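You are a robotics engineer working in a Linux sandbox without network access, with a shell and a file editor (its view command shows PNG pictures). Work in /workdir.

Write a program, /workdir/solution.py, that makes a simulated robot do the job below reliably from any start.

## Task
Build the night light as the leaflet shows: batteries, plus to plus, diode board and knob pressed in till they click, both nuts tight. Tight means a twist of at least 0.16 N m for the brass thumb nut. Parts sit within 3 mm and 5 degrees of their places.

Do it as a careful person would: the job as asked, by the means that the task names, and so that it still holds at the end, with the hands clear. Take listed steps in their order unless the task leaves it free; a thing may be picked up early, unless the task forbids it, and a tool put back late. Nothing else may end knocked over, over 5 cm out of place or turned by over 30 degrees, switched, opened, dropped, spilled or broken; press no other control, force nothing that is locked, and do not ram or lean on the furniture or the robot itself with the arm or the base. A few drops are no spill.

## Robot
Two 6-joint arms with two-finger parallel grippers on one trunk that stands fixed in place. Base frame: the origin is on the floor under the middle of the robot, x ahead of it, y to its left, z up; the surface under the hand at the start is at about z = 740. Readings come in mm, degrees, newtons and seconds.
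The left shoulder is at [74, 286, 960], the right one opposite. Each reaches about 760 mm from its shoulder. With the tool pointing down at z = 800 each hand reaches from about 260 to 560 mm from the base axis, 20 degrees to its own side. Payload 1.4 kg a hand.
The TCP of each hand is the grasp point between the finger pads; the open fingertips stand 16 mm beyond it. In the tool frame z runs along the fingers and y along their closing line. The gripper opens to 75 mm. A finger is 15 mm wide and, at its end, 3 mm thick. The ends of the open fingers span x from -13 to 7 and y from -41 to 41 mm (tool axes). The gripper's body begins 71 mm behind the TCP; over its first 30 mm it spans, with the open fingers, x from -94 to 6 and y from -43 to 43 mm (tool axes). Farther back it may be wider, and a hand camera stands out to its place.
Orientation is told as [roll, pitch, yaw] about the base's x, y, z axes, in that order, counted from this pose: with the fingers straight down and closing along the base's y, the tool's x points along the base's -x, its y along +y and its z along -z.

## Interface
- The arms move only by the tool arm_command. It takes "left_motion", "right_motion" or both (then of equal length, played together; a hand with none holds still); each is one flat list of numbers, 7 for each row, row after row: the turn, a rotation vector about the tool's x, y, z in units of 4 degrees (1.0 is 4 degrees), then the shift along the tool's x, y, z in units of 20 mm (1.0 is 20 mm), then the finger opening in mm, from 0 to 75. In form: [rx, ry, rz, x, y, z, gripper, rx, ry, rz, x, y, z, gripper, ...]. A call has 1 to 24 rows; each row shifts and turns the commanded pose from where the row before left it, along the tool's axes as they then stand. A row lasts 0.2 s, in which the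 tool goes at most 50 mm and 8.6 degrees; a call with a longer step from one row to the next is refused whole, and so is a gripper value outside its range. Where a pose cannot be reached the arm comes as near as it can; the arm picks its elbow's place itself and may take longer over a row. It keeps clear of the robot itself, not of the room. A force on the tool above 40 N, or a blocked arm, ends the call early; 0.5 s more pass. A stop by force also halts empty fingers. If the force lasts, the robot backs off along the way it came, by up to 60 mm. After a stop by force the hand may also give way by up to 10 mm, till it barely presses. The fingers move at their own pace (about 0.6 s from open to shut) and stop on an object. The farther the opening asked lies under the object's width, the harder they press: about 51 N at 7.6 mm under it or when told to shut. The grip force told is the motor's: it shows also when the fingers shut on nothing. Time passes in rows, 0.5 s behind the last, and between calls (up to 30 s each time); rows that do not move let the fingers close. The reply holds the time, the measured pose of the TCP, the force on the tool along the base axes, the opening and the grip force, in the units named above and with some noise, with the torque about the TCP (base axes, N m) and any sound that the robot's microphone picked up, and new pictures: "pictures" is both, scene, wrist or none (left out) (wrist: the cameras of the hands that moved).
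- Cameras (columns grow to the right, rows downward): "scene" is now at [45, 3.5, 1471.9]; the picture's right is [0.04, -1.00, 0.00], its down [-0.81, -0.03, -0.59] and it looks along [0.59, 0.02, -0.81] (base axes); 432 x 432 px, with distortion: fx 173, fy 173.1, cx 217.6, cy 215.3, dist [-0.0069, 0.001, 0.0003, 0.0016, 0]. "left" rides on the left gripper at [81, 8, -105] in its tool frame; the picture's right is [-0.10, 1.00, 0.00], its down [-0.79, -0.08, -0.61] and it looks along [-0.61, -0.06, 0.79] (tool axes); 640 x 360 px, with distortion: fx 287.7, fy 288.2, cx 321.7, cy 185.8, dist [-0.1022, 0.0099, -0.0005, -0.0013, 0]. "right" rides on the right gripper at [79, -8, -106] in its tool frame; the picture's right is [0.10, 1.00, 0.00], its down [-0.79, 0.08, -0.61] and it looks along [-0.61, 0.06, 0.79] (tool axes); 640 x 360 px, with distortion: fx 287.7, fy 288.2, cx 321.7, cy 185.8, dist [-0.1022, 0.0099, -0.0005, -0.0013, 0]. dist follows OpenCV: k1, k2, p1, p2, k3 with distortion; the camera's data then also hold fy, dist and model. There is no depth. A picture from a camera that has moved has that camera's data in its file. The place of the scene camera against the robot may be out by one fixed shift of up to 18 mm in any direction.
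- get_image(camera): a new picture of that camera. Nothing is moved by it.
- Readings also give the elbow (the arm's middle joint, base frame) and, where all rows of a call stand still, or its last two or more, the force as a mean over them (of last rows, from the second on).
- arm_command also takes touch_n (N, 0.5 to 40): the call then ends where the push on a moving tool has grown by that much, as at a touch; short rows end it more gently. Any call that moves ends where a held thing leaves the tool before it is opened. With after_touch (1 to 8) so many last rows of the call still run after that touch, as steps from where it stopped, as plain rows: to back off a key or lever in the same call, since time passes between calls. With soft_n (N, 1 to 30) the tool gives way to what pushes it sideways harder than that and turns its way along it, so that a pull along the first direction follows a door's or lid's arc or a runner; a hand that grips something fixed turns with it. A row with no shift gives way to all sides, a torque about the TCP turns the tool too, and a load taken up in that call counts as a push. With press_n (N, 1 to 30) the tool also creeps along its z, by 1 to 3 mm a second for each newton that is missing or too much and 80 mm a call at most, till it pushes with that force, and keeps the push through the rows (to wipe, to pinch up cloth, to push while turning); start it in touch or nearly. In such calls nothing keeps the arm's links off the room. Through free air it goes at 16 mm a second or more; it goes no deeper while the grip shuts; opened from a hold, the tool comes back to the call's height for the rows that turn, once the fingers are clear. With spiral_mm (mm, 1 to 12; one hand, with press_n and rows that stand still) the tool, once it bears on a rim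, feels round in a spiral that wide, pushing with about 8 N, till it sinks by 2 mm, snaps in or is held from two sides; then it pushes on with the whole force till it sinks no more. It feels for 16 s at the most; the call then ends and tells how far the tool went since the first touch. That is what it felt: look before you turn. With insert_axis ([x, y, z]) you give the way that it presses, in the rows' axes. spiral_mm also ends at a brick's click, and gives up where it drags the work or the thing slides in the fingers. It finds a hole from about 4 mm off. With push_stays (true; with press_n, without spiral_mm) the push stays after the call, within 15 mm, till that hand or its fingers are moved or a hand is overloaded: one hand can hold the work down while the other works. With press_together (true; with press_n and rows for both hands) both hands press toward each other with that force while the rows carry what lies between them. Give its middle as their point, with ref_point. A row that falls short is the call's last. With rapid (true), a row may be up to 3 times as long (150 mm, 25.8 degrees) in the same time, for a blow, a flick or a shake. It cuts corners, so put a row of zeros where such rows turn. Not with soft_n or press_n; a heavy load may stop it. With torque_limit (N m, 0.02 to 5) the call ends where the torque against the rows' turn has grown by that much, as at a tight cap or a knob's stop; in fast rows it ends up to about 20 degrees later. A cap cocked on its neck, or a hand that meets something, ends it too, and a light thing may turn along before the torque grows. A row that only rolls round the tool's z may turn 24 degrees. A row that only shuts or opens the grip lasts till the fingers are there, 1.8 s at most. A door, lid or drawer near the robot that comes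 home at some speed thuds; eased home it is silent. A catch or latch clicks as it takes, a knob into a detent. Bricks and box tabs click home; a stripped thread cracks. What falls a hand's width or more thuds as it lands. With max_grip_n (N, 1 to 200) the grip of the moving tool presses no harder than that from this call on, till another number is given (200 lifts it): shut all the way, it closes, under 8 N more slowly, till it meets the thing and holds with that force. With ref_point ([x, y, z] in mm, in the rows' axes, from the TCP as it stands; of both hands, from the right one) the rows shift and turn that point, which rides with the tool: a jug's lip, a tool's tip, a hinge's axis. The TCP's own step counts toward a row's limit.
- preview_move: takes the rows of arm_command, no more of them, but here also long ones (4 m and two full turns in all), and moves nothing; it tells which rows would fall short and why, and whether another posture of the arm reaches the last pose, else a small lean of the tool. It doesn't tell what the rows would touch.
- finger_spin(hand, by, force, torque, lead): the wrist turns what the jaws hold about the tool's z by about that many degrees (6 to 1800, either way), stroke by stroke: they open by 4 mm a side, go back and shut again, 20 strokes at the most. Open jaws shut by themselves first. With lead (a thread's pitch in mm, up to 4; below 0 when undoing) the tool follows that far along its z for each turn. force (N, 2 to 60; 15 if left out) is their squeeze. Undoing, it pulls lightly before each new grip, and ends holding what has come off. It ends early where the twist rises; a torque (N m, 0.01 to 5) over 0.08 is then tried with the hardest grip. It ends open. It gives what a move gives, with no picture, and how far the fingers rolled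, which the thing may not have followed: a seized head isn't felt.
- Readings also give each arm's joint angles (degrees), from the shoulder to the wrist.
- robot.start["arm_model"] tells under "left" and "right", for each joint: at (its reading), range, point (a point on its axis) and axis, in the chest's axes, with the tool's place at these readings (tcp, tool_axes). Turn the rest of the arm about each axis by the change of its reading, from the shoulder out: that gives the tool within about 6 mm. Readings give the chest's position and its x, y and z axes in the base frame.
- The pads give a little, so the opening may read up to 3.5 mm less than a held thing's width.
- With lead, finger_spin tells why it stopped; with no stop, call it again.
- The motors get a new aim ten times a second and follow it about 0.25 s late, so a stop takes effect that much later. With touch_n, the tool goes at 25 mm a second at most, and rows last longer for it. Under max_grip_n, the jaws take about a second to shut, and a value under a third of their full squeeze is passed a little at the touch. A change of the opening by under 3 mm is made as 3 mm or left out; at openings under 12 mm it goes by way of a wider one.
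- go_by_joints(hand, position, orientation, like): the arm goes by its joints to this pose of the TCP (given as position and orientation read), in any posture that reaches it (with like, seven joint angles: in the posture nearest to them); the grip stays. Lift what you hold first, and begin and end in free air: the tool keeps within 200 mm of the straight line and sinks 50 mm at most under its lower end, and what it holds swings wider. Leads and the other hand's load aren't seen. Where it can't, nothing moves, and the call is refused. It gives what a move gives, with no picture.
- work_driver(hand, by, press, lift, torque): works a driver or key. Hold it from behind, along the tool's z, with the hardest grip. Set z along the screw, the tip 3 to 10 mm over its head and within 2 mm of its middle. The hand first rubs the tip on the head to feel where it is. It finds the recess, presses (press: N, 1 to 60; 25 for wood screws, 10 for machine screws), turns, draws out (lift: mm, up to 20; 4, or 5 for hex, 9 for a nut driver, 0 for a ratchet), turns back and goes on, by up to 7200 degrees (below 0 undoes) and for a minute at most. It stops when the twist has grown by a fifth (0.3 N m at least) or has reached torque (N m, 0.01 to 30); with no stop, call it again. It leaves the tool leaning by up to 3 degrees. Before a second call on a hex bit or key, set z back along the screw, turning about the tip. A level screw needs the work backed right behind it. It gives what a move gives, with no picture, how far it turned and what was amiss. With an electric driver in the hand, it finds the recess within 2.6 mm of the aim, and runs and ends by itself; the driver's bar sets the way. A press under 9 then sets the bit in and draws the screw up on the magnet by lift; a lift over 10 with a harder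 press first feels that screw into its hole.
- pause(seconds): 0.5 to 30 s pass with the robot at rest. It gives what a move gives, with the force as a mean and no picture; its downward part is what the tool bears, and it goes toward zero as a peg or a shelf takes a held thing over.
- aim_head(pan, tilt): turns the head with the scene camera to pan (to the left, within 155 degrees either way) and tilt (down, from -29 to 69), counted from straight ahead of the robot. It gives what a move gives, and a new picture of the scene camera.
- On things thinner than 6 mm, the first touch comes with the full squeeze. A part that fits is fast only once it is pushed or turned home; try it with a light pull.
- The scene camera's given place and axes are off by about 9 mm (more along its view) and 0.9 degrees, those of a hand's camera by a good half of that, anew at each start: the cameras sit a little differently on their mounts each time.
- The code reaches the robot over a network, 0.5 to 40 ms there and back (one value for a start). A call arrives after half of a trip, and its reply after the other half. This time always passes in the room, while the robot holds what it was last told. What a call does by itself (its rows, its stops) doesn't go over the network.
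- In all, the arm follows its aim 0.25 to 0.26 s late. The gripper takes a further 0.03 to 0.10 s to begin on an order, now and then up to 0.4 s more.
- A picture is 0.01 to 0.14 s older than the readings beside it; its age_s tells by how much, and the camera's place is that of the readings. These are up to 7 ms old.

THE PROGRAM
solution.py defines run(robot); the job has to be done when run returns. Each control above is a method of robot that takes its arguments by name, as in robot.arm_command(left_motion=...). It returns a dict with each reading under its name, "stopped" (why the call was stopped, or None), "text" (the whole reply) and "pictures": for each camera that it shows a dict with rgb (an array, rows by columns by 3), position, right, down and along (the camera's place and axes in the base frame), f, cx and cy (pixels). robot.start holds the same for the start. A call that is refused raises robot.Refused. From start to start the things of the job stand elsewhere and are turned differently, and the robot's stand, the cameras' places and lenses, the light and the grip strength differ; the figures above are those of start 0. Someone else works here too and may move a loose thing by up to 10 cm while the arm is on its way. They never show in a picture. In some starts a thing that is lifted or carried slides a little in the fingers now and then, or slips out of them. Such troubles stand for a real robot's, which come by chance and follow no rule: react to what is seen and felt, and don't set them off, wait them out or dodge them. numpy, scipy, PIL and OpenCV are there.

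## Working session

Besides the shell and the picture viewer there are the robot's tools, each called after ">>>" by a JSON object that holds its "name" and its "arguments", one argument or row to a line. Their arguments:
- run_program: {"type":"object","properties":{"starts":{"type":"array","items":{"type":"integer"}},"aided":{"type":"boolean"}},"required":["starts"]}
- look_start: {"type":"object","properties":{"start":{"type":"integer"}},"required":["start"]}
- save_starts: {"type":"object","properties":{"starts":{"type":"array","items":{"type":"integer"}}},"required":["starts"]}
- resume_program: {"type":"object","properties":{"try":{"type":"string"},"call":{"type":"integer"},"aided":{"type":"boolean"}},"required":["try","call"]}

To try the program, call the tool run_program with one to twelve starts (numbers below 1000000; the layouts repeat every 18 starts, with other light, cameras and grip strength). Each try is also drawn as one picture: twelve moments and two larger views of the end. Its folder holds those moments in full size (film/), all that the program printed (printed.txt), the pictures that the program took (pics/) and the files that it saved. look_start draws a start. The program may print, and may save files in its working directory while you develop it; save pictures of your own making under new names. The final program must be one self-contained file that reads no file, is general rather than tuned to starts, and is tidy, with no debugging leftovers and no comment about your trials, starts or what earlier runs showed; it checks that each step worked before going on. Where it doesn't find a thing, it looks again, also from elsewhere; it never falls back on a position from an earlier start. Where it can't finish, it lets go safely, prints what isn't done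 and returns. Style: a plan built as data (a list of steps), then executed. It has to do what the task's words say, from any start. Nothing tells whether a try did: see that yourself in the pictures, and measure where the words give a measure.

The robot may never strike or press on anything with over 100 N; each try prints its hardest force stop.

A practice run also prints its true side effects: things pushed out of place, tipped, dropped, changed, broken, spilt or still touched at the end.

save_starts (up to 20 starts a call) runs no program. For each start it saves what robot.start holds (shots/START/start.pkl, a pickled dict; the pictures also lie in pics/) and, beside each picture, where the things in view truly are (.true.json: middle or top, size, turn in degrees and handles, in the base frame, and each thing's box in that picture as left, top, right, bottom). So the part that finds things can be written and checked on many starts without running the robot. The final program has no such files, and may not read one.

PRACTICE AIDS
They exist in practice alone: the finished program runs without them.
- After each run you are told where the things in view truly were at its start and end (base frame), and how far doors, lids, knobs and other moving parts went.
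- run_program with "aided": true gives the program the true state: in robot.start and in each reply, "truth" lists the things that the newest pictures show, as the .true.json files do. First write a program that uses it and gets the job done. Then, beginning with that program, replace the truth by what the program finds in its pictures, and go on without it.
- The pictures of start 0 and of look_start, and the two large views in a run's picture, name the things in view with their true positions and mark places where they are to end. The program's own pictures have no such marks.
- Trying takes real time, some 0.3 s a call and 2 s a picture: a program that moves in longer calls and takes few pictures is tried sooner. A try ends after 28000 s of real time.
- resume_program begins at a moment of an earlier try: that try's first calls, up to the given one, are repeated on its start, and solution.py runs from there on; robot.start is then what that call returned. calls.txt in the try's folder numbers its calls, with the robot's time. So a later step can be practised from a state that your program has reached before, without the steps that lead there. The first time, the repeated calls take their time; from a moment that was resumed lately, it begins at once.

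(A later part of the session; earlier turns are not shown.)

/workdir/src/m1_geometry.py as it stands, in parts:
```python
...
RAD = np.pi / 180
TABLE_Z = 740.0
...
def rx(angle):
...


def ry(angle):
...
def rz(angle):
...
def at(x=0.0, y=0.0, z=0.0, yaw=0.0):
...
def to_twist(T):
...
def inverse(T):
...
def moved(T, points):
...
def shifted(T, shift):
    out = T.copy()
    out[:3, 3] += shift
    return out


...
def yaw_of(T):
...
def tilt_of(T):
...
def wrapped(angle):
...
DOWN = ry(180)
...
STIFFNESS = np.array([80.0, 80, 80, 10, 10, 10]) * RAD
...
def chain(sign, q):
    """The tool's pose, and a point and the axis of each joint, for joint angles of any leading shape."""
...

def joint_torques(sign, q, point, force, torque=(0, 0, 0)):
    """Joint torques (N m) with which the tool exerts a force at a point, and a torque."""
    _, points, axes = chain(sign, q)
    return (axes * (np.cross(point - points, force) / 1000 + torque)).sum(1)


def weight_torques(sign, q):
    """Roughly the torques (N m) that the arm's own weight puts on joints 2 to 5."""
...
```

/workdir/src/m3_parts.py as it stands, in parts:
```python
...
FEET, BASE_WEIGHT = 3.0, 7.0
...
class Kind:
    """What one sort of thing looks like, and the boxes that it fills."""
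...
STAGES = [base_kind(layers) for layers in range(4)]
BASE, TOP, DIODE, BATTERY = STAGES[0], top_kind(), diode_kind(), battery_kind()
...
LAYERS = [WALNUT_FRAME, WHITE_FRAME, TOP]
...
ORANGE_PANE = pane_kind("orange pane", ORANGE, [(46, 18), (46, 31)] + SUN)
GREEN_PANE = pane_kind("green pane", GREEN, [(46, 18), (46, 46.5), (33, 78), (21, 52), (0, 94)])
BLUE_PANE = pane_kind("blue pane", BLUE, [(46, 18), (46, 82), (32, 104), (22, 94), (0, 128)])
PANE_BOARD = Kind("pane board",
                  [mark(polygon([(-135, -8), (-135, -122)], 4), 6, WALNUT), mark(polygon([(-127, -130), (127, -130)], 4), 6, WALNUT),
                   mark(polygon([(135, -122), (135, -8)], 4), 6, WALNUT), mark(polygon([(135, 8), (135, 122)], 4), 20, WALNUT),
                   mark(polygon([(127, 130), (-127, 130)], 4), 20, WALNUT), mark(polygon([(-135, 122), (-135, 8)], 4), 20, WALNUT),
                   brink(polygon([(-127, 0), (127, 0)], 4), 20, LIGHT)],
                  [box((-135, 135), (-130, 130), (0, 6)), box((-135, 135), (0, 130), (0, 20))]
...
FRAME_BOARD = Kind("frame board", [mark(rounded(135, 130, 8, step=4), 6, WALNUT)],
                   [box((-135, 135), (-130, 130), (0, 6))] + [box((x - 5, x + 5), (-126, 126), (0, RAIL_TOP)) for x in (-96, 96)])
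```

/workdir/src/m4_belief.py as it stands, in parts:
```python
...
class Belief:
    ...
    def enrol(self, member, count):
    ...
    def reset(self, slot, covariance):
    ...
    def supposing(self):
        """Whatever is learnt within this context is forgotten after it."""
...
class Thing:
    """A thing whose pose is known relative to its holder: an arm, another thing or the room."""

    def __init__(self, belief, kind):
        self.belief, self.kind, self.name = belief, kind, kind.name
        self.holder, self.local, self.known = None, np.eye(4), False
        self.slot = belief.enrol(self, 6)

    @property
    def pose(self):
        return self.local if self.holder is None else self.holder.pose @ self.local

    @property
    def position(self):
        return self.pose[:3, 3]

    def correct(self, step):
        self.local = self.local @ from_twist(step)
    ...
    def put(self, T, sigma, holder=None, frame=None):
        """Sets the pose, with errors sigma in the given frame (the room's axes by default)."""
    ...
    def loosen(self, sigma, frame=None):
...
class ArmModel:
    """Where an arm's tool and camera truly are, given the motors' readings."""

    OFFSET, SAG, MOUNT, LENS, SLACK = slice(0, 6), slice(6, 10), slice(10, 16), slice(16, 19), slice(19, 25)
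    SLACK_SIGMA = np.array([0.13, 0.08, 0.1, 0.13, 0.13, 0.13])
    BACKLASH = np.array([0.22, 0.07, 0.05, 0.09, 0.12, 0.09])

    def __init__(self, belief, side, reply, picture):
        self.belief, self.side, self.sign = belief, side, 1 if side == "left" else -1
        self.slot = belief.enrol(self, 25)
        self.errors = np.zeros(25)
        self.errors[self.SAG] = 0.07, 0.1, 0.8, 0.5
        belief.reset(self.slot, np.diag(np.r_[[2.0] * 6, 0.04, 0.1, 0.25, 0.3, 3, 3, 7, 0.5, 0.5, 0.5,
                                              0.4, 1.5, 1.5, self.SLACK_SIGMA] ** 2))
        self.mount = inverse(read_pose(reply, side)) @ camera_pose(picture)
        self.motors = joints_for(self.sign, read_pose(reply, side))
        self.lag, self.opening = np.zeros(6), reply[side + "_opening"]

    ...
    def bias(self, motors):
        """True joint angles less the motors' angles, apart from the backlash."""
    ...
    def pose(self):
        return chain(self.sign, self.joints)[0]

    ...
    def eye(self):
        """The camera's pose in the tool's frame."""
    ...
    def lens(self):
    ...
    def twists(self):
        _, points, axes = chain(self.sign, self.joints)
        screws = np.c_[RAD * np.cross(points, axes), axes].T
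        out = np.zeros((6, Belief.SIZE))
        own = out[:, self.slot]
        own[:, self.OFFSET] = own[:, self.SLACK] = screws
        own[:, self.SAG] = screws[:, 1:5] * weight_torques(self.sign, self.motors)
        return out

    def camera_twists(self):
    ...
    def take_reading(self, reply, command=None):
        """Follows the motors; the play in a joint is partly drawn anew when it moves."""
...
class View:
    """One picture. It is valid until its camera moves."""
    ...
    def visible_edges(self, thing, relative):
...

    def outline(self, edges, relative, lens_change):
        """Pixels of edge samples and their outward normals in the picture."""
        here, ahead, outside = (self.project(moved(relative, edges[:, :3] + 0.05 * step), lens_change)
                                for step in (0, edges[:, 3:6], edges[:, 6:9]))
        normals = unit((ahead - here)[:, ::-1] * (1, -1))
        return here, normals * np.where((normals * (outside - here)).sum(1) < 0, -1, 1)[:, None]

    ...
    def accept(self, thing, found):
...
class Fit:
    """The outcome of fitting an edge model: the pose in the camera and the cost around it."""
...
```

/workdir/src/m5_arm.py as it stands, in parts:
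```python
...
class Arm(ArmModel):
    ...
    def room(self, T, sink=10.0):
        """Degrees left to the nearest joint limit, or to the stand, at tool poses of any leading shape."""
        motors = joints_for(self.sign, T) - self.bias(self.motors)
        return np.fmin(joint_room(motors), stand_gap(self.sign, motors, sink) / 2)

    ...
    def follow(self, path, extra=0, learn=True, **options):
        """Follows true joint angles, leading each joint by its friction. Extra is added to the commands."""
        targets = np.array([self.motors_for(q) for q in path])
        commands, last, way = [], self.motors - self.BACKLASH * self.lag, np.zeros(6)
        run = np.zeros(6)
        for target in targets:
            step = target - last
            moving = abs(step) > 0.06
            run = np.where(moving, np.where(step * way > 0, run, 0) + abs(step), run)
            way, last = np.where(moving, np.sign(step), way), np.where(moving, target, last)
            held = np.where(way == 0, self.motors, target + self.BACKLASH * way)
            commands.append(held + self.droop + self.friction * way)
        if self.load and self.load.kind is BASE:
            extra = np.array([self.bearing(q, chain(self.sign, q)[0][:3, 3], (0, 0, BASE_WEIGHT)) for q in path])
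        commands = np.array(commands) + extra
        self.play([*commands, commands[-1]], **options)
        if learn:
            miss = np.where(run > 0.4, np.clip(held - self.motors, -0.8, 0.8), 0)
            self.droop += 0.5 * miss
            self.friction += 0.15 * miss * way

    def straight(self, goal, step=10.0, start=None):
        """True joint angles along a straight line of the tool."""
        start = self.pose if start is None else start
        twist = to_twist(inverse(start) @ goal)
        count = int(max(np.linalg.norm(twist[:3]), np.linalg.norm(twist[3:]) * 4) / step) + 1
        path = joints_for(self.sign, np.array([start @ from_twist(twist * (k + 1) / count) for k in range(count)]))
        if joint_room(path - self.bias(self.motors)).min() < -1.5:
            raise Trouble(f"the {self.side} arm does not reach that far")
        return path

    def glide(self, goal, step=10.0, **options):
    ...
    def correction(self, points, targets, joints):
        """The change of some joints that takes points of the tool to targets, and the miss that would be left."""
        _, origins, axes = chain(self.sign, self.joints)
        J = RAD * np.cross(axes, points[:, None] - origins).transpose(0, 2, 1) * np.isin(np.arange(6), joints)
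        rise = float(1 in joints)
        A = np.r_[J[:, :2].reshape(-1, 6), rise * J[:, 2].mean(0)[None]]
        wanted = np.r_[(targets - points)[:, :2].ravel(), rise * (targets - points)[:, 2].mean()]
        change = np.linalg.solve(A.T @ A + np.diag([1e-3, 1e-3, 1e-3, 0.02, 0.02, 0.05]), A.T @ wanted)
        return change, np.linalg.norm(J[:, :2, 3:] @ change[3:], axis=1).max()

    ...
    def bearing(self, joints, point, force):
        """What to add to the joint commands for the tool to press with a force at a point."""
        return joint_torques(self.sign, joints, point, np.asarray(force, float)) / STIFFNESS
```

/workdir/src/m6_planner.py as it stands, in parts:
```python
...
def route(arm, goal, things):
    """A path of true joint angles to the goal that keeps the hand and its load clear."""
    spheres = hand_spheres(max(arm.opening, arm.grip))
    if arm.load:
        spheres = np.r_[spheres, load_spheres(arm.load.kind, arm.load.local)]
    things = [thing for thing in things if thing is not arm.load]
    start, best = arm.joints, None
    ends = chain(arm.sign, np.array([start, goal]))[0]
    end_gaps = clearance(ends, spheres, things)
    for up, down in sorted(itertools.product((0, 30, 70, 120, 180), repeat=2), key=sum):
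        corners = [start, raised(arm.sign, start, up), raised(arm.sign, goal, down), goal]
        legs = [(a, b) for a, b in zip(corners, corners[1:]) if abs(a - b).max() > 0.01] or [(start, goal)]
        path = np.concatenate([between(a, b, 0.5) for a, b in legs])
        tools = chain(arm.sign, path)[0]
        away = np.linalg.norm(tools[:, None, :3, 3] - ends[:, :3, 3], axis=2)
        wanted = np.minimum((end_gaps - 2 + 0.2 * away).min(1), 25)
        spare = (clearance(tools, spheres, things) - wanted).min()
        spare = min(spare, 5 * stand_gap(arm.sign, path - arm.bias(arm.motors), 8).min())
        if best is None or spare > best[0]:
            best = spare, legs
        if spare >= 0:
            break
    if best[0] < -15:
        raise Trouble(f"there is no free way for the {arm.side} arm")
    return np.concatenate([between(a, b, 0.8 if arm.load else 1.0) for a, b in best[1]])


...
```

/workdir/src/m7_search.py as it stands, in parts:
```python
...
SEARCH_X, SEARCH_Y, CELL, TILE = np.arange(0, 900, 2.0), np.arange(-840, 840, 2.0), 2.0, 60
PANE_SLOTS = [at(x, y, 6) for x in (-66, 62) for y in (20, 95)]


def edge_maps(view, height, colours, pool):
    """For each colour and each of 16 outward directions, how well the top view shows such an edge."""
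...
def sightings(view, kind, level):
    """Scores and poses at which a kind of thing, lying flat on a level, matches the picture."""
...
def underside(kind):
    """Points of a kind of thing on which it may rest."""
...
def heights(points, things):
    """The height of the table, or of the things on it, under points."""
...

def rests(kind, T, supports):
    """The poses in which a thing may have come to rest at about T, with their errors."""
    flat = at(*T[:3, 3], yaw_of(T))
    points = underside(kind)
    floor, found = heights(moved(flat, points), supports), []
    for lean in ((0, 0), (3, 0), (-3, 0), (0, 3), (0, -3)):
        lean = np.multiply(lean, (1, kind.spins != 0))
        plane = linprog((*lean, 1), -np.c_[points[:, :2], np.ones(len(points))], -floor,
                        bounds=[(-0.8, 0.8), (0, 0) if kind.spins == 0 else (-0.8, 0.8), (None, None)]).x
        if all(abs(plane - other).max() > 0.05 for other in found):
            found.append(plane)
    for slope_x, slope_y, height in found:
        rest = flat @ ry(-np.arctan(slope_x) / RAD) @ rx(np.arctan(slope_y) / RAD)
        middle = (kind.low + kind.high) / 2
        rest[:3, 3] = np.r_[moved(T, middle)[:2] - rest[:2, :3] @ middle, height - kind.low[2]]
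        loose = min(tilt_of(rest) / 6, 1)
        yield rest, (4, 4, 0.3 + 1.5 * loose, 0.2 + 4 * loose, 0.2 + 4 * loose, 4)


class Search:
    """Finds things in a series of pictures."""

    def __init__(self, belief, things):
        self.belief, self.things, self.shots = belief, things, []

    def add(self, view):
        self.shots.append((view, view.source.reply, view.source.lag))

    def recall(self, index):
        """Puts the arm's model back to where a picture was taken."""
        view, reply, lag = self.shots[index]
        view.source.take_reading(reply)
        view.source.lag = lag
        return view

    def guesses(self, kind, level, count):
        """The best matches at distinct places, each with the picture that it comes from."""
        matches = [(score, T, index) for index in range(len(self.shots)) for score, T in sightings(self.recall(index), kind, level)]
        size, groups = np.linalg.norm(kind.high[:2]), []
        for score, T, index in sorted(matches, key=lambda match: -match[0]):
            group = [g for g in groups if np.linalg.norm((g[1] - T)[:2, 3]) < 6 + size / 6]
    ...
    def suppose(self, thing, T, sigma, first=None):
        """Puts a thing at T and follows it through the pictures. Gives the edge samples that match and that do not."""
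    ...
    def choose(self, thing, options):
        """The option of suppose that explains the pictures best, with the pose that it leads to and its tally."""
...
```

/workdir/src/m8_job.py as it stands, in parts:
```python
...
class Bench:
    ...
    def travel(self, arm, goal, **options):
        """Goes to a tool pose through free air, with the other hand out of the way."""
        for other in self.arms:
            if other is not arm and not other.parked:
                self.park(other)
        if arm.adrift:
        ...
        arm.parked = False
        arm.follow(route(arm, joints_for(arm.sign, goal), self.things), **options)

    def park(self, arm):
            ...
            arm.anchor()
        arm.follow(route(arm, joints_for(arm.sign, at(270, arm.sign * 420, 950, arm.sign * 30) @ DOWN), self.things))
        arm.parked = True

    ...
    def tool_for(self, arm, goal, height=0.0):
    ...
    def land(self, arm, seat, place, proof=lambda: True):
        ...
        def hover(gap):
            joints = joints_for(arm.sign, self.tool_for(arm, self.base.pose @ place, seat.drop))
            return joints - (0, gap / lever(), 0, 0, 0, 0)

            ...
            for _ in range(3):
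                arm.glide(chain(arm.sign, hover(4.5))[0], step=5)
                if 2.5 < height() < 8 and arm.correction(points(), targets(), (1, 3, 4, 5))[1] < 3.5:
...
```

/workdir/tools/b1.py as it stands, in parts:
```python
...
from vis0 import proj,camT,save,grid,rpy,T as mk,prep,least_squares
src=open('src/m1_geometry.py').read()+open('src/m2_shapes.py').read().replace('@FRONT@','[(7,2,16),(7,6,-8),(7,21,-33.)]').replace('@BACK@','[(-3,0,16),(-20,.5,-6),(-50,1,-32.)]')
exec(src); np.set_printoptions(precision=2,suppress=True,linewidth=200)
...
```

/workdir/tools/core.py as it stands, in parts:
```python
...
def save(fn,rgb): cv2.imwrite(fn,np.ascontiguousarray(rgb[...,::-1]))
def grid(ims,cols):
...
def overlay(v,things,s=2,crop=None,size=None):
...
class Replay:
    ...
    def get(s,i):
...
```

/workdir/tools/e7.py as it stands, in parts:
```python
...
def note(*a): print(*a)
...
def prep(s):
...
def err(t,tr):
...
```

```bash
cd /workdir
python3 - <<'E'
def sub(fn,pairs):
    s=open(fn).read()
    for a,b in pairs:
        assert a in s,(fn,a)
        s=s.replace(a,b)
    open(fn,'w').write(s)
sub('src/m1_geometry.py',[('''def joint_torques(sign, q, point, force, torque=(0, 0, 0)):
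    """Joint torques (N m) with which the tool exerts a force at a point, and a torque."""
    _, points, axes = chain(sign, q)
    return (axes * (np.cross(point - points, force) / 1000 + torque)).sum(1)


''',''),
('''    out = T.copy()
    out[:3, 3] += shift''','''    out = T.copy()
    out[..., :3, 3] += shift''')])
sub('src/m4_belief.py',[('''    OFFSET, SAG, MOUNT, LENS, SLACK = slice(0, 6), slice(6, 10), slice(10, 16), slice(16, 19), slice(19, 25)
''','''    OFFSET, SAG, MOUNT, LENS, SLACK, SHIFT = (slice(a, b) for a, b in itertools.pairwise((0, 6, 10, 16, 19, 25, 28)))
    SIGMA = np.array([0.5, 0.4, 0.35, 2.5, 1.8, 2.5, 0.04, 0.1, 0.25, 0.3, 3, 3, 6, 0.5, 0.4, 0.4, 0.4, 1.5, 1.5])
'''),
('''        self.slot = belief.enrol(self, 25)
        self.errors = np.zeros(25)
        self.errors[self.SAG] = 0.07, 0.1, 0.8, 0.5
        belief.reset(self.slot, np.diag(np.r_[[2.0] * 6, 0.04, 0.1, 0.25, 0.3, 3, 3, 7, 0.5, 0.5, 0.5,
                                              0.4, 1.5, 1.5, self.SLACK_SIGMA] ** 2))
''','''        self.slot = belief.enrol(self, 28)
        self.errors = np.zeros(28)
        self.errors[self.OFFSET], self.errors[self.SAG] = (0, -0.55, 0, 0, 0, 0), (0.05, 0.1, 0.8, 0.5)
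        # However far the joints are off, the tool's place reads about right in the middle of the arm's range.
        home = joints_for(self.sign, at(400, 300 * self.sign, 850) @ DOWN)
        tool, points, axes = chain(self.sign, home)
        self.errors[self.SHIFT] = (tool - chain(self.sign, home + self.bias(home))[0])[:3, 3]
        spread = np.eye(28)
        spread[self.SHIFT, self.OFFSET] = -RAD * np.cross(axes, tool[:3, 3] - points).T
        spread *= np.r_[self.SIGMA, self.SLACK_SIGMA, 1.5, 1.5, 1.5]
        belief.reset(self.slot, spread @ spread.T)
'''),
('''    @property
    def joints(self):''','''    def chain(self, joints):
        """The tool's pose and the joints' points and axes, for true joint angles."""
        tool, points, axes = chain(self.sign, joints)
        return shifted(tool, self.errors[self.SHIFT]), points + self.errors[self.SHIFT], axes

    def joints_for(self, T):
        """True joint angles for tool poses."""
        return joints_for(self.sign, shifted(T, -self.errors[self.SHIFT]))

    @property
    def joints(self):'''),
("return chain(self.sign, self.joints)[0]","return self.chain(self.joints)[0]"),
("_, points, axes = chain(self.sign, self.joints)","_, points, axes = self.chain(self.joints)"),
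('''        own[:, self.SAG] = screws[:, 1:5] * weight_torques(self.sign, self.motors)
''','''        own[:, self.SAG] = screws[:, 1:5] * weight_torques(self.sign, self.motors)
        own[:3, self.SHIFT] = np.eye(3)
''')])
sub('src/m5_arm.py',[("motors = joints_for(self.sign, T) - self.bias(self.motors)","motors = self.joints_for(T) - self.bias(self.motors)"),
("self.bearing(q, chain(self.sign, q)[0][:3, 3], (0, 0, BASE_WEIGHT))","self.bearing(q, self.chain(q)[0][:3, 3], (0, 0, BASE_WEIGHT))"),
("path = joints_for(self.sign, np.array([start","path = self.joints_for(np.array([start"),
("_, origins, axes = chain(self.sign, self.joints)","_, origins, axes = self.chain(self.joints)"),
("        return joint_torques(self.sign, joints, point, np.asarray(force, float)) / STIFFNESS","        _, origins, axes = self.chain(joints)\n        return (axes * np.cross(point - origins, force)).sum(1) / 1000 / STIFFNESS")])
sub('src/m6_planner.py',[("ends = chain(arm.sign, np.array([start, goal]))[0]","ends = arm.chain(np.array([start, goal]))[0]"),("tools = chain(arm.sign, path)[0]","tools = arm.chain(path)[0]")])
sub('src/m8_job.py',[("route(arm, joints_for(arm.sign, goal), self.things)","route(arm, arm.joints_for(goal), self.things)"),
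("route(arm, joints_for(arm.sign, at(270, arm.sign * 420, 950, arm.sign * 30) @ DOWN), self.things)","route(arm, arm.joints_for(at(270, arm.sign * 420, 950, arm.sign * 30) @ DOWN), self.things)"),
("joints = joints_for(arm.sign, self.tool_for(","joints = arm.joints_for(self.tool_for("),
("arm.glide(chain(arm.sign, hover(4.5))[0], step=5)","arm.glide(arm.chain(hover(4.5))[0], step=5)")])
E
python3 --version; grep -n "chain(\|joints_for(" src/m[4-9]*.py | grep -v "self.chain\|arm.chain\|self.joints_for\|arm.joints_for"
cat > tools/e9.py <<'E'
from e7 import *
core.note=lambda *a:None
for s in map(int,sys.argv[1:]):
    b,S,tr=prep(s); out=[]; line=''
    for t,turns in zip(b.things[:3],((0,180),(0,90,180,270),(0,90))):
        G=S.guesses(t.kind,740,3)
        o,T,tally=S.choose(t,[(T@rz(k),(50,50,.1,.05,.05,10),i) for T,i in G for k in turns]); S.suppose(t,*o)
        e=err(t,tr); line+=f' | {tally} {e[0][:2].round(0)} {e[1]:.1f}'
    print(s,line,flush=True)
E
(python3 tools/e9.py 0 1 2 3 4 5 6 7 8 > /tmp/a.txt 2>&1 &) ; python3 tools/e9.py 9 10 11 12 13 14 15 16 17 > /tmp/b.txt 2>&1; sleep 10; cat /tmp/a.txt /tmp/b.txt
```

```text
Python 3.13.15
src/m4_belief.py:113:        home = joints_for(self.sign, at(400, 300 * self.sign, 850) @ DOWN)
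src/m4_belief.py:114:        tool, points, axes = chain(self.sign, home)
src/m4_belief.py:115:        self.errors[self.SHIFT] = (tool - chain(self.sign, home + self.bias(home))[0])[:3, 3]
src/m4_belief.py:121:        self.motors = joints_for(self.sign, read_pose(reply, side))
src/m4_belief.py:133:    def chain(self, joints):
src/m4_belief.py:135:        tool, points, axes = chain(self.sign, joints)
src/m4_belief.py:138:    def joints_for(self, T):
src/m4_belief.py:140:        return joints_for(self.sign, shifted(T, -self.errors[self.SHIFT]))
src/m4_belief.py:188:        motors = joints_for(self.sign, read_pose(reply, self.side))
src/m5_arm.py:39:                poses = chain(self.sign, np.linspace(last, command, count + 1))[0]
src/m6_planner.py:57:    tool = chain(sign, joints)[0]
src/m6_planner.py:62:        q = joints_for(sign, T)
0  | [2159.  321.] [-2.  1.] 0.4 | [1560.  106.] [1. 0.] 0.2 | [1212.  276.] [-1.  1.] -179.9
1  | [2750.  273.] [-1.  0.] -0.1 | [1631.  188.] [-1.  1.] 0.1 | [1026.  298.] [ 2. -0.] -0.2
2  | [2779.  311.] [-1.  2.] 0.2 | [1390.  184.] [0. 0.] 0.4 | [1085.  269.] [-3.  1.] -179.4
3  | [2476.  446.] [-3.  1.] -0.5 | [1767.  135.] [1. 1.] 0.4 | [1134.  316.] [-1. -0.] 179.7
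4  | [2982.  284.] [-2.  2.] 0.0 | [1735.  152.] [-1.  0.] 0.5 | [1033.  171.] [-1.  1.] -0.0
5  | [3172.  346.] [ 0. -0.] -0.6 | [1667.  138.] [-1. -0.] -0.1 | [996. 166.] [ 2. -1.] -0.3
6  | [2403.  297.] [-2. -0.] -0.7 | [1607.  154.] [-1.  0.] -0.0 | [1212.  292.] [1. 1.] 179.5
7  | [2907.  396.] [-1. -1.] 0.4 | [1467.  247.] [-0. -0.] 0.2 | [1054.  200.] [-2. -0.] -0.3
8  | [2316.  644.] [ 7. -0.] 1.0 | [1252.  202.] [-1. -1.] 0.2 | [1112.  186.] [0. 0.] -0.2
9  | [2354.  338.] [-1.  1.] -0.1 | [1488.  216.] [0. 0.] 0.1 | [1330.  195.] [1. 0.] -0.1
10  | [2298.  274.] [-2.  0.] 0.1 | [1628.  198.] [1. 1.] 0.4 | [1262.  295.] [-1.  1.] -0.5
11  | [2394.  336.] [ 1. -1.] -0.4 | [1540.  216.] [1. 0.] 0.1 | [1373.  267.] [ 1. -0.] 0.2
12  | [2584.  311.] [-3. -1.] -0.0 | [1623.  180.] [-3.  0.] 0.1 | [1047.  301.] [-1. -0.] -0.8
13  | [2286.  240.] [-3.  1.] -0.4 | [1505.  207.] [-1.  1.] 0.3 | [1072.  283.] [-0. -0.] -0.2
14  | [2953.  397.] [-0.  0.] -0.5 | [1534.  225.] [-0.  0.] 0.1 | [724. 340.] [ 3. -5.] 90.0
15  | [2346.  248.] [-0. -0.] -0.6 | [1486.  134.] [-0.  0.] 0.0 | [1252.  244.] [ 1. -1.] -179.7
16  | [2109.  347.] [-3.  1.] 0.4 | [1542.  333.] [1. 1.] 0.7 | [1199.  315.] [-2.  0.] 0.1
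17  | [2371.  244.] [-2. -0.] 0.1 | [1451.   97.] [-0.  0.] 0.3 | [1205.  231.] [ 0. -0.] -179.8
```

```bash
cd /workdir; cat > tools/f3.py <<'E'
from e7 import *
s=int(sys.argv[1]); b,S,tr=prep(s); t=b.base
G=S.guesses(t.kind,740,3); o,T,tally=S.choose(t,[(T@rz(k),(50,50,.1,.05,.05,10),i) for T,i in G for k in (0,180)])
of=View.fit
def fit(v,th):
    f=of(v,th); print(v.source.side,f and (round(f.share,2),f.count,round(f.surprise,1)),err(t,tr)[:2],v.source.errors[:6]); return f
View.fit=fit; S.suppose(t,*o); View.fit=of
ims=[overlay(S.recall(k),[t],1,size=(320,240)) for k in range(len(S.shots)) if len(S.recall(k).visible_edges(t,inverse(S.recall(k).source.camera)@t.pose))>14]
save('/workdir/view/a.png',grid(ims,4))
E
python3 tools/f3.py 8
```

```text
      try [ 308.  124.  743.    0.    0. -168.] -> [ 313.51  124.95  742.99   -0.07    0.02 -165.96] [2316.  644.]
      try [308. 124. 743.   0.   0.  12.] -> [313.31 124.94 742.99   0.     0.04  14.01] [1921. 1013.]
      try [ 272.   84.  743.    0.    0. -164.] -> [ 302.74  121.34  743.     -0.02   -0.02 -166.87] [2276.  825.]
      try [272.  84. 743.   0.   0.  16.] -> [288.96 116.73 742.99  -0.03  -0.02  13.09] [1718. 1241.]
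      try [232. 452. 743.   0.   0.  76.] -> [236.76 457.4  742.99  -0.     0.    79.66] [132. 513.]
      try [ 232.  452.  743.    0.    0. -104.] -> [ 232.  452.  743.    0.    0. -104.] [  0. 500.]
left (np.float64(0.87), np.int64(349), np.float64(0.7)) (array([ 1., -1.,  0.]), np.float64(-0.9999999999999716)) [ 0.   -0.55  0.    0.    0.    0.  ]
left (np.float64(0.82), np.int64(184), np.float64(0.9)) (array([ 1.47, -4.22,  0.  ]), np.float64(-2.146409548458365)) [-0.   -0.61 -0.01 -0.94  0.32  0.04]
right None (array([ 1.12, -0.43,  0.  ]), np.float64(0.35225118820798684)) [ 0.   -0.55  0.    0.    0.    0.  ]
left (np.float64(0.76), np.int64(299), np.float64(1.9)) (array([ 1.12, -0.43,  0.  ]), np.float64(0.35225118820798684)) [ 0.   -0.64  0.01 -0.99  0.44  2.5 ]
right None (array([ 1.92, -0.18,  0.  ]), np.float64(0.6208891839030173)) [ 0.   -0.55  0.    0.    0.    0.  ]
left (np.float64(0.8), np.int64(354), np.float64(1.7)) (array([ 1.92, -0.18,  0.  ]), np.float64(0.6208891839030173)) [-0.   -0.55 -0.   -0.73  0.21  2.71]
right None (array([ 1.71,  0.85, -0.  ]), np.float64(0.2880489526964709)) [ 0.   -0.55  0.    0.    0.    0.  ]
left None (array([ 1.71,  0.85, -0.  ]), np.float64(0.2880489526964709)) [-0.02 -0.73  0.01 -0.29  0.05  2.34]
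right None (array([ 1.71,  0.85, -0.  ]), np.float64(0.2880489526964709)) [ 0.   -0.55  0.    0.    0.    0.  ]
left (np.float64(0.98), np.int64(128), np.float64(2.4)) (array([ 1.71,  0.85, -0.  ]), np.float64(0.2880489526964709)) [-0.02 -0.73  0.01 -0.29  0.05  2.34]
right None (array([ 1.27,  0.63, -0.  ]), np.float64(0.07791294750774114)) [ 0.   -0.55  0.    0.    0.    0.  ]
left None (array([ 1.27,  0.63, -0.  ]), np.float64(0.07791294750774114)) [-0.04 -0.84  0.02 -0.18 -0.18  2.14]
right (np.float64(0.77), np.int64(147), np.float64(2.3)) (array([ 1.27,  0.63, -0.  ]), np.float64(0.07791294750774114)) [ 0.   -0.55  0.    0.    0.    0.  ]
left (np.float64(0.82), np.int64(249), np.float64(2.1)) (array([ 4. , -1.1, -0. ]), np.float64(0.6832439467880818)) [-0.57 -0.8   0.05 -0.18 -0.18  2.21]
right (np.float64(0.67), np.int64(258), np.float64(4.8)) (array([ 3.93, -1.38, -0.  ]), np.float64(0.5978447283103492)) [-0.02 -0.57 -0.11 -3.53 -2.28  4.2 ]
right (np.float64(0.7), np.int64(348), np.float64(1.4)) (array([ 6.38,  0.14, -0.01]), np.float64(0.8764194677744968)) [ 0.64 -0.77 -0.18 -3.49 -0.64  5.74]
```

View /workdir/view/a.png

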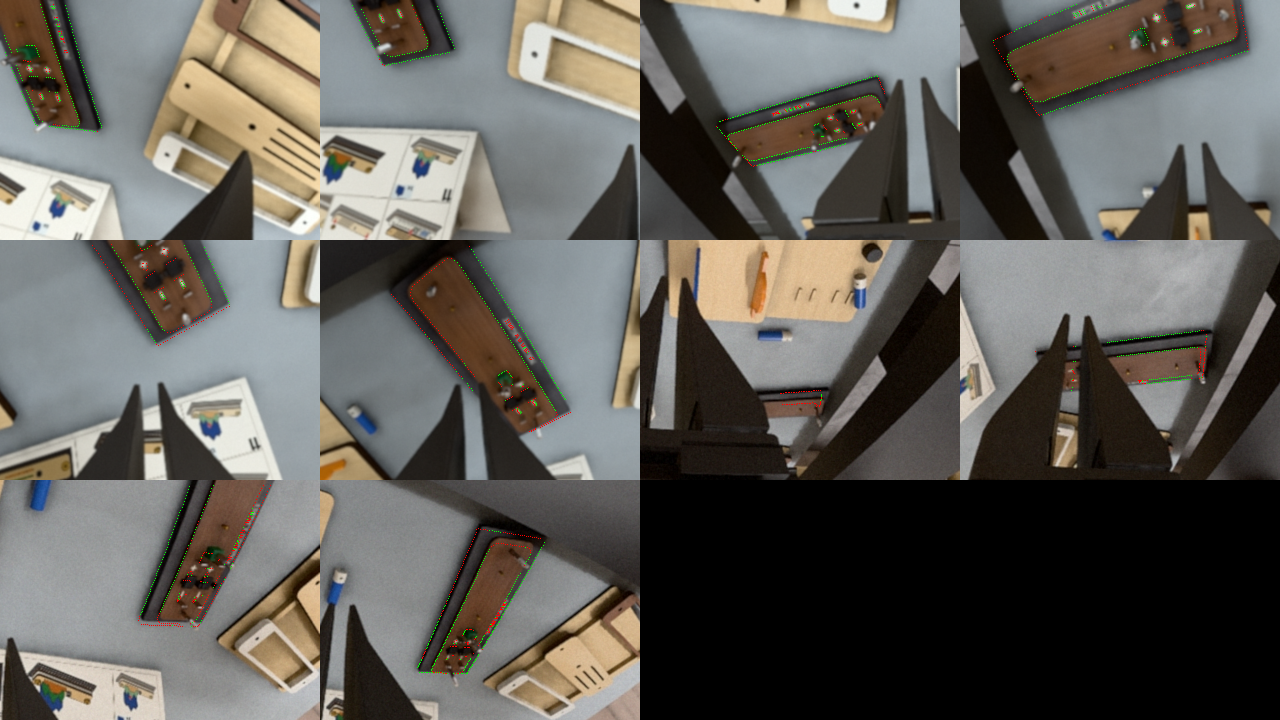

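```bash
cd /workdir; python3 - <<'E'
s=open('src/m7_search.py').read()
i=s.index('def rests(')
s=s[:i]+'''def rests(kind, T, supports):
    """The poses in which a thing may have come to rest at about T, each with its errors."""
    flat, middle = at(*T[:3, 3], yaw_of(T)), (kind.low + kind.high) / 2
    if kind in FLAT_KINDS:
        return [(at(*T[:2, 3], TABLE_Z - kind.low[2], yaw_of(T)), (5, 5, 0.1, 0.05, 0.05, 3))]
    points = underside(kind)
    floor, planes, found = heights(moved(flat, points), supports), [], []
    for lean in ((0, 0), (3, 0), (-3, 0), (0, 3), (0, -3)):
        plane = linprog((*lean, 1), -np.c_[points[:, :2], np.ones(len(points))], -floor,
                        bounds=[(-0.8, 0.8), (0, 0) if kind.spins == 0 else (-0.8, 0.8), (None, None)]).x
        if all(abs((plane - other) * (1, 1, 0.03)).max() > 0.05 for other in planes):
            planes.append(plane)
    for slope_x, slope_y, height in planes:
        rest = flat @ ry(-np.arctan(slope_x) / RAD) @ rx(np.arctan(slope_y) / RAD)
        rest[:3, 3] = np.r_[moved(T, middle)[:2] - rest[:2, :3] @ middle, height - kind.low[2]]
        loose = min(tilt_of(rest) / 6, 1) if np.ptp(floor) < 1 or kind not in LAYERS else 0.2 + min(tilt_of(rest) / 8, 0.8)
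        found.append((rest, (4, 4, 0.3 + 1.5 * loose, 0.2 + 4 * loose, 0.2 + 4 * loose, 3)))
    return found


class Search:
    """Finds things in a series of pictures."""

    def __init__(self, belief, things):
        self.belief, self.things, self.shots, self.matches = belief, things, [], {}

    def add(self, view):
        self.shots.append((view, view.source.reply, view.source.lag))

    def recall(self, index):
        """Puts the arm's model back to where a picture was taken."""
        view, reply, lag = self.shots[index]
        view.source.take_reading(reply)
        view.source.lag = lag
        return view

    def guesses(self, kind, count):
        """The best matches at distinct free places, each with the picture that it comes from."""
        level = TABLE_Z + (0 if kind in FLAT_KINDS else 11 if kind in LAYERS else 4)
        for index in range(len(self.shots)):
            if (kind, index) not in self.matches:
                self.matches[kind, index] = [(score, T, index) for score, T in sightings(self.recall(index), kind, level)]
        matches = [match for index in range(len(self.shots)) for match in self.matches[kind, index]]
        known = [thing for thing in self.things if thing.known]
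        boards = [thing for thing in known if thing.kind in (PANE_BOARD, FRAME_BOARD)]
        taken = [thing for thing in known if kind in FLAT_KINDS or thing not in boards and thing.kind not in PANES]
        rear, groups = max([board.position[0] + 220 for board in boards], default=np.inf), []
        for score, T, index in sorted(matches, key=lambda match: -match[0])[:300]:
            group = [g for g in groups if np.linalg.norm((g[1] - T)[:2, 3]) < 8 + np.linalg.norm(kind.high[:2]) / 8]
            if group:
                group[0][0] += 0.2 * max(score - 0.5, 0)
            elif T[0, 3] < rear and heights(T[None, :3, 3], taken)[0] == TABLE_Z:
                groups.append([score, T, index])
        return [group[1:] for group in sorted(groups, key=lambda group: -group[0])[:count]]

    def suppose(self, thing, T, sigma, first=None, sighted=None):
        """Puts a thing at T, or where it was sighted in one picture, and follows it through the pictures.

        Gives the number of edge samples that match, and the number of those that do not.
        """
        thing.put(T, sigma)
        if first is not None:
            view = self.recall(first)
            thing.loosen((40, 40, 0, 0, 0, 8))
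            relative = inverse(view.source.camera) @ sighted
            sight = np.r_[inverse(relative)[:3, 3] / 6, np.zeros(6)]
            near = 2 + np.linalg.norm(thing.kind.high[:2]) / 50
            doubt = np.diag(np.r_[near, near, near, 90, 90, 4, 99, 99, 99] ** 2) + np.outer(sight, sight)
            view.accept(thing, Fit(relative, view.source.lens.copy(), np.linalg.inv(doubt), np.zeros(9), 0, 0, 0))
        tally, shown = np.zeros(2), [self.recall(index).prominence(thing) for index in range(len(self.shots))]
        for index in sorted(np.flatnonzero(shown), key=lambda index: (index != first, -shown[index])):
            view = self.recall(index)
            found = view.fit(thing)
            if found and found.surprise < 5 and found.share > 0.5:
                view.accept(thing, found)
                tally += found.count, found.count / found.share - found.count
            elif found:
                tally[1] += found.count / max(found.share, 0.1)
            if tally[1] > 2 * tally[0] + 60:
                break
        return tally

    def choose(self, thing, options):
        """The option of suppose that explains the pictures best, with the pose that it leads to and its tally."""
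        outcomes = []
        for option in options:
            with self.belief.supposing():
                tally = self.suppose(thing, *option)
                outcomes.append((option, thing.pose, tally))
                note(f"      try {to_twist(option[0])} -> {to_twist(thing.pose)} {tally}")  # dbg
        return max(outcomes, key=lambda outcome: outcome[2] @ (1, -1), default=(None, None, np.zeros(2)))

    def find(self, thing):
        """Looks for a thing in all pictures. Tells whether it is there."""
        kind, thing.known = thing.kind, False
        supports = [other for other in self.things if other.kind in (PANE_BOARD, FRAME_BOARD)]
        if kind in PANES:
            taken = [other.position for other in self.things if other.known and other.kind in PANES]
            places = [supports[0].pose @ slot for slot in PANE_SLOTS if supports[0].known]
            options = [(T, (2, 3, 0.5, 1, 1, 1.5)) for T in places if all(np.linalg.norm(T[:3, 3] - p) > 20 for p in taken)]
        else:
            guesses = self.guesses(kind, 3 if kind in FLAT_KINDS else 5)
            options = [(*rests(kind, T @ rz(turn), supports)[0], index, T @ rz(turn))
                       for T, index in guesses for turn in MISTAKEN_TURNS.get(kind, (0,))]
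            _, T, tally = self.choose(thing, options)
            options = [rest for turn in MISTAKEN_TURNS.get(kind, (0,)) for rest in rests(kind, T @ rz(turn), supports)] if tally[0] else []
        option, _, tally = self.choose(thing, options)
        if tally[0] > 2 * tally[1] + 15:
            self.suppose(thing, *option)
        note(f"  found {thing.name} {thing.known} {to_twist(thing.pose)} {tally}")  # dbg
        return thing.known
'''
s=s.replace('''PANE_SLOTS = [at(x, y, 6) for x in (-66, 62) for y in (20, 95)]
''','''PANE_SLOTS = [at(x, y, 6) for x in (-66, 62) for y in (20, 95)]
FLAT_KINDS = (*STAGES, PANE_BOARD, FRAME_BOARD)
MISTAKEN_TURNS = {**dict.fromkeys(STAGES, (0, 180)), PANE_BOARD: (0, 90, 180, 270), FRAME_BOARD: (0, 90)}
''')
open('src/m7_search.py','w').write(s)
s=open('src/m3_parts.py').read()
s=s.replace('PANE_BOARD = Kind(','PANES = [ORANGE_PANE, GREEN_PANE, BLUE_PANE]\nPANE_BOARD = Kind(')
open('src/m3_parts.py','w').write(s)
s=open('src/m4_belief.py').read()
s=s.replace('''    def outline(self, edges''','''    def prominence(self, thing):
        """How much of a thing shows, and from how near."""
        relative = inverse(self.source.camera) @ thing.pose
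        return len(self.visible_edges(thing, relative)) / np.linalg.norm(relative[:3, 3])

    def outline(self, edges''')
open('src/m4_belief.py','w').write(s)
E
cat > tools/e9.py <<'E'
from e7 import *
for s in map(int,sys.argv[1:]):
    f=open(f'/workdir/fits/log{s}.txt','w'); core.note=lambda *a:print(*a,file=f,flush=True)
    t0=time.time(); b,S,tr=prep(s); line=''; tl={}; oc=S.choose
    def ch(t,o):
        r=oc(t,o); tl[t]=r[2]; return r
    S.choose=ch
    for t in b.things[:-1]:
        if not S.find(t): line+=f' | {t.name} MISSING {tl[t]}'; continue
        e=err(t,tr); yaw=0 if t.kind.spins==2 else e[1] if t.kind in (BASE,TOP,BATTERY,PANE_BOARD,*PANES) else wrapped(2*e[1])/2
        sh=tl[t][0]/tl[t].sum()
        if np.linalg.norm(e[0])>4.5 or abs(yaw)>3 or (abs(e[2]-e[3])>3 and t.kind is not BATTERY) or sh<.75: line+=f' | {t.name} {sh:.2f} {e[0].round(0)} yaw {yaw:.0f} tilt {e[2]:.0f}/{e[3]}'
    print(s,'%.0fs'%(time.time()-t0),line,flush=True)
E
cat > tools/all.sh <<'E'
#!/bin/bash
# all.sh script : run on 18 layouts in two processes
cd /workdir; export OMP_NUM_THREADS=1 OPENBLAS_NUM_THREADS=1
python3 $1 0 2 4 6 8 10 12 14 16 > /tmp/a.txt 2>&1 &
python3 $1 1 3 5 7 9 11 13 15 17 > /tmp/b.txt 2>&1; wait; cat /tmp/a.txt /tmp/b.txt | sort -n -s
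E
chmod +x tools/all.sh; export OMP_NUM_THREADS=1 OPENBLAS_NUM_THREADS=1; (python3 tools/e9.py 0 8 > /tmp/a.txt 2>&1 &); python3 tools/e9.py 11 15; sleep 10; cat /tmp/a.txt
```

```text
11 108s  | nut 0.80 [78. 31.  6.] yaw 0 tilt 0/0 | knob MISSING [213. 122.]
15 103s  | nut 0.84 [-42. 154.  -0.] yaw 0 tilt 0/0 | nut 0.83 [-0.  0.  3.] yaw 0 tilt 43/0 | knob 0.84 [ 214. -138.   -6.] yaw 0 tilt 0/0
0 105s  | diode board 0.72 [ 0. -1.  0.] yaw -0 tilt 0/0 | nut 0.82 [-74. 278.  -6.] yaw 0 tilt 12/0 | knob 0.79 [ 289. -191.   -0.] yaw 0 tilt 0/0
8 99s  | diode board MISSING [293. 232.] | nut 0.80 [47. 34.  6.] yaw 0 tilt 0/0 | knob MISSING [0. 0.]
```

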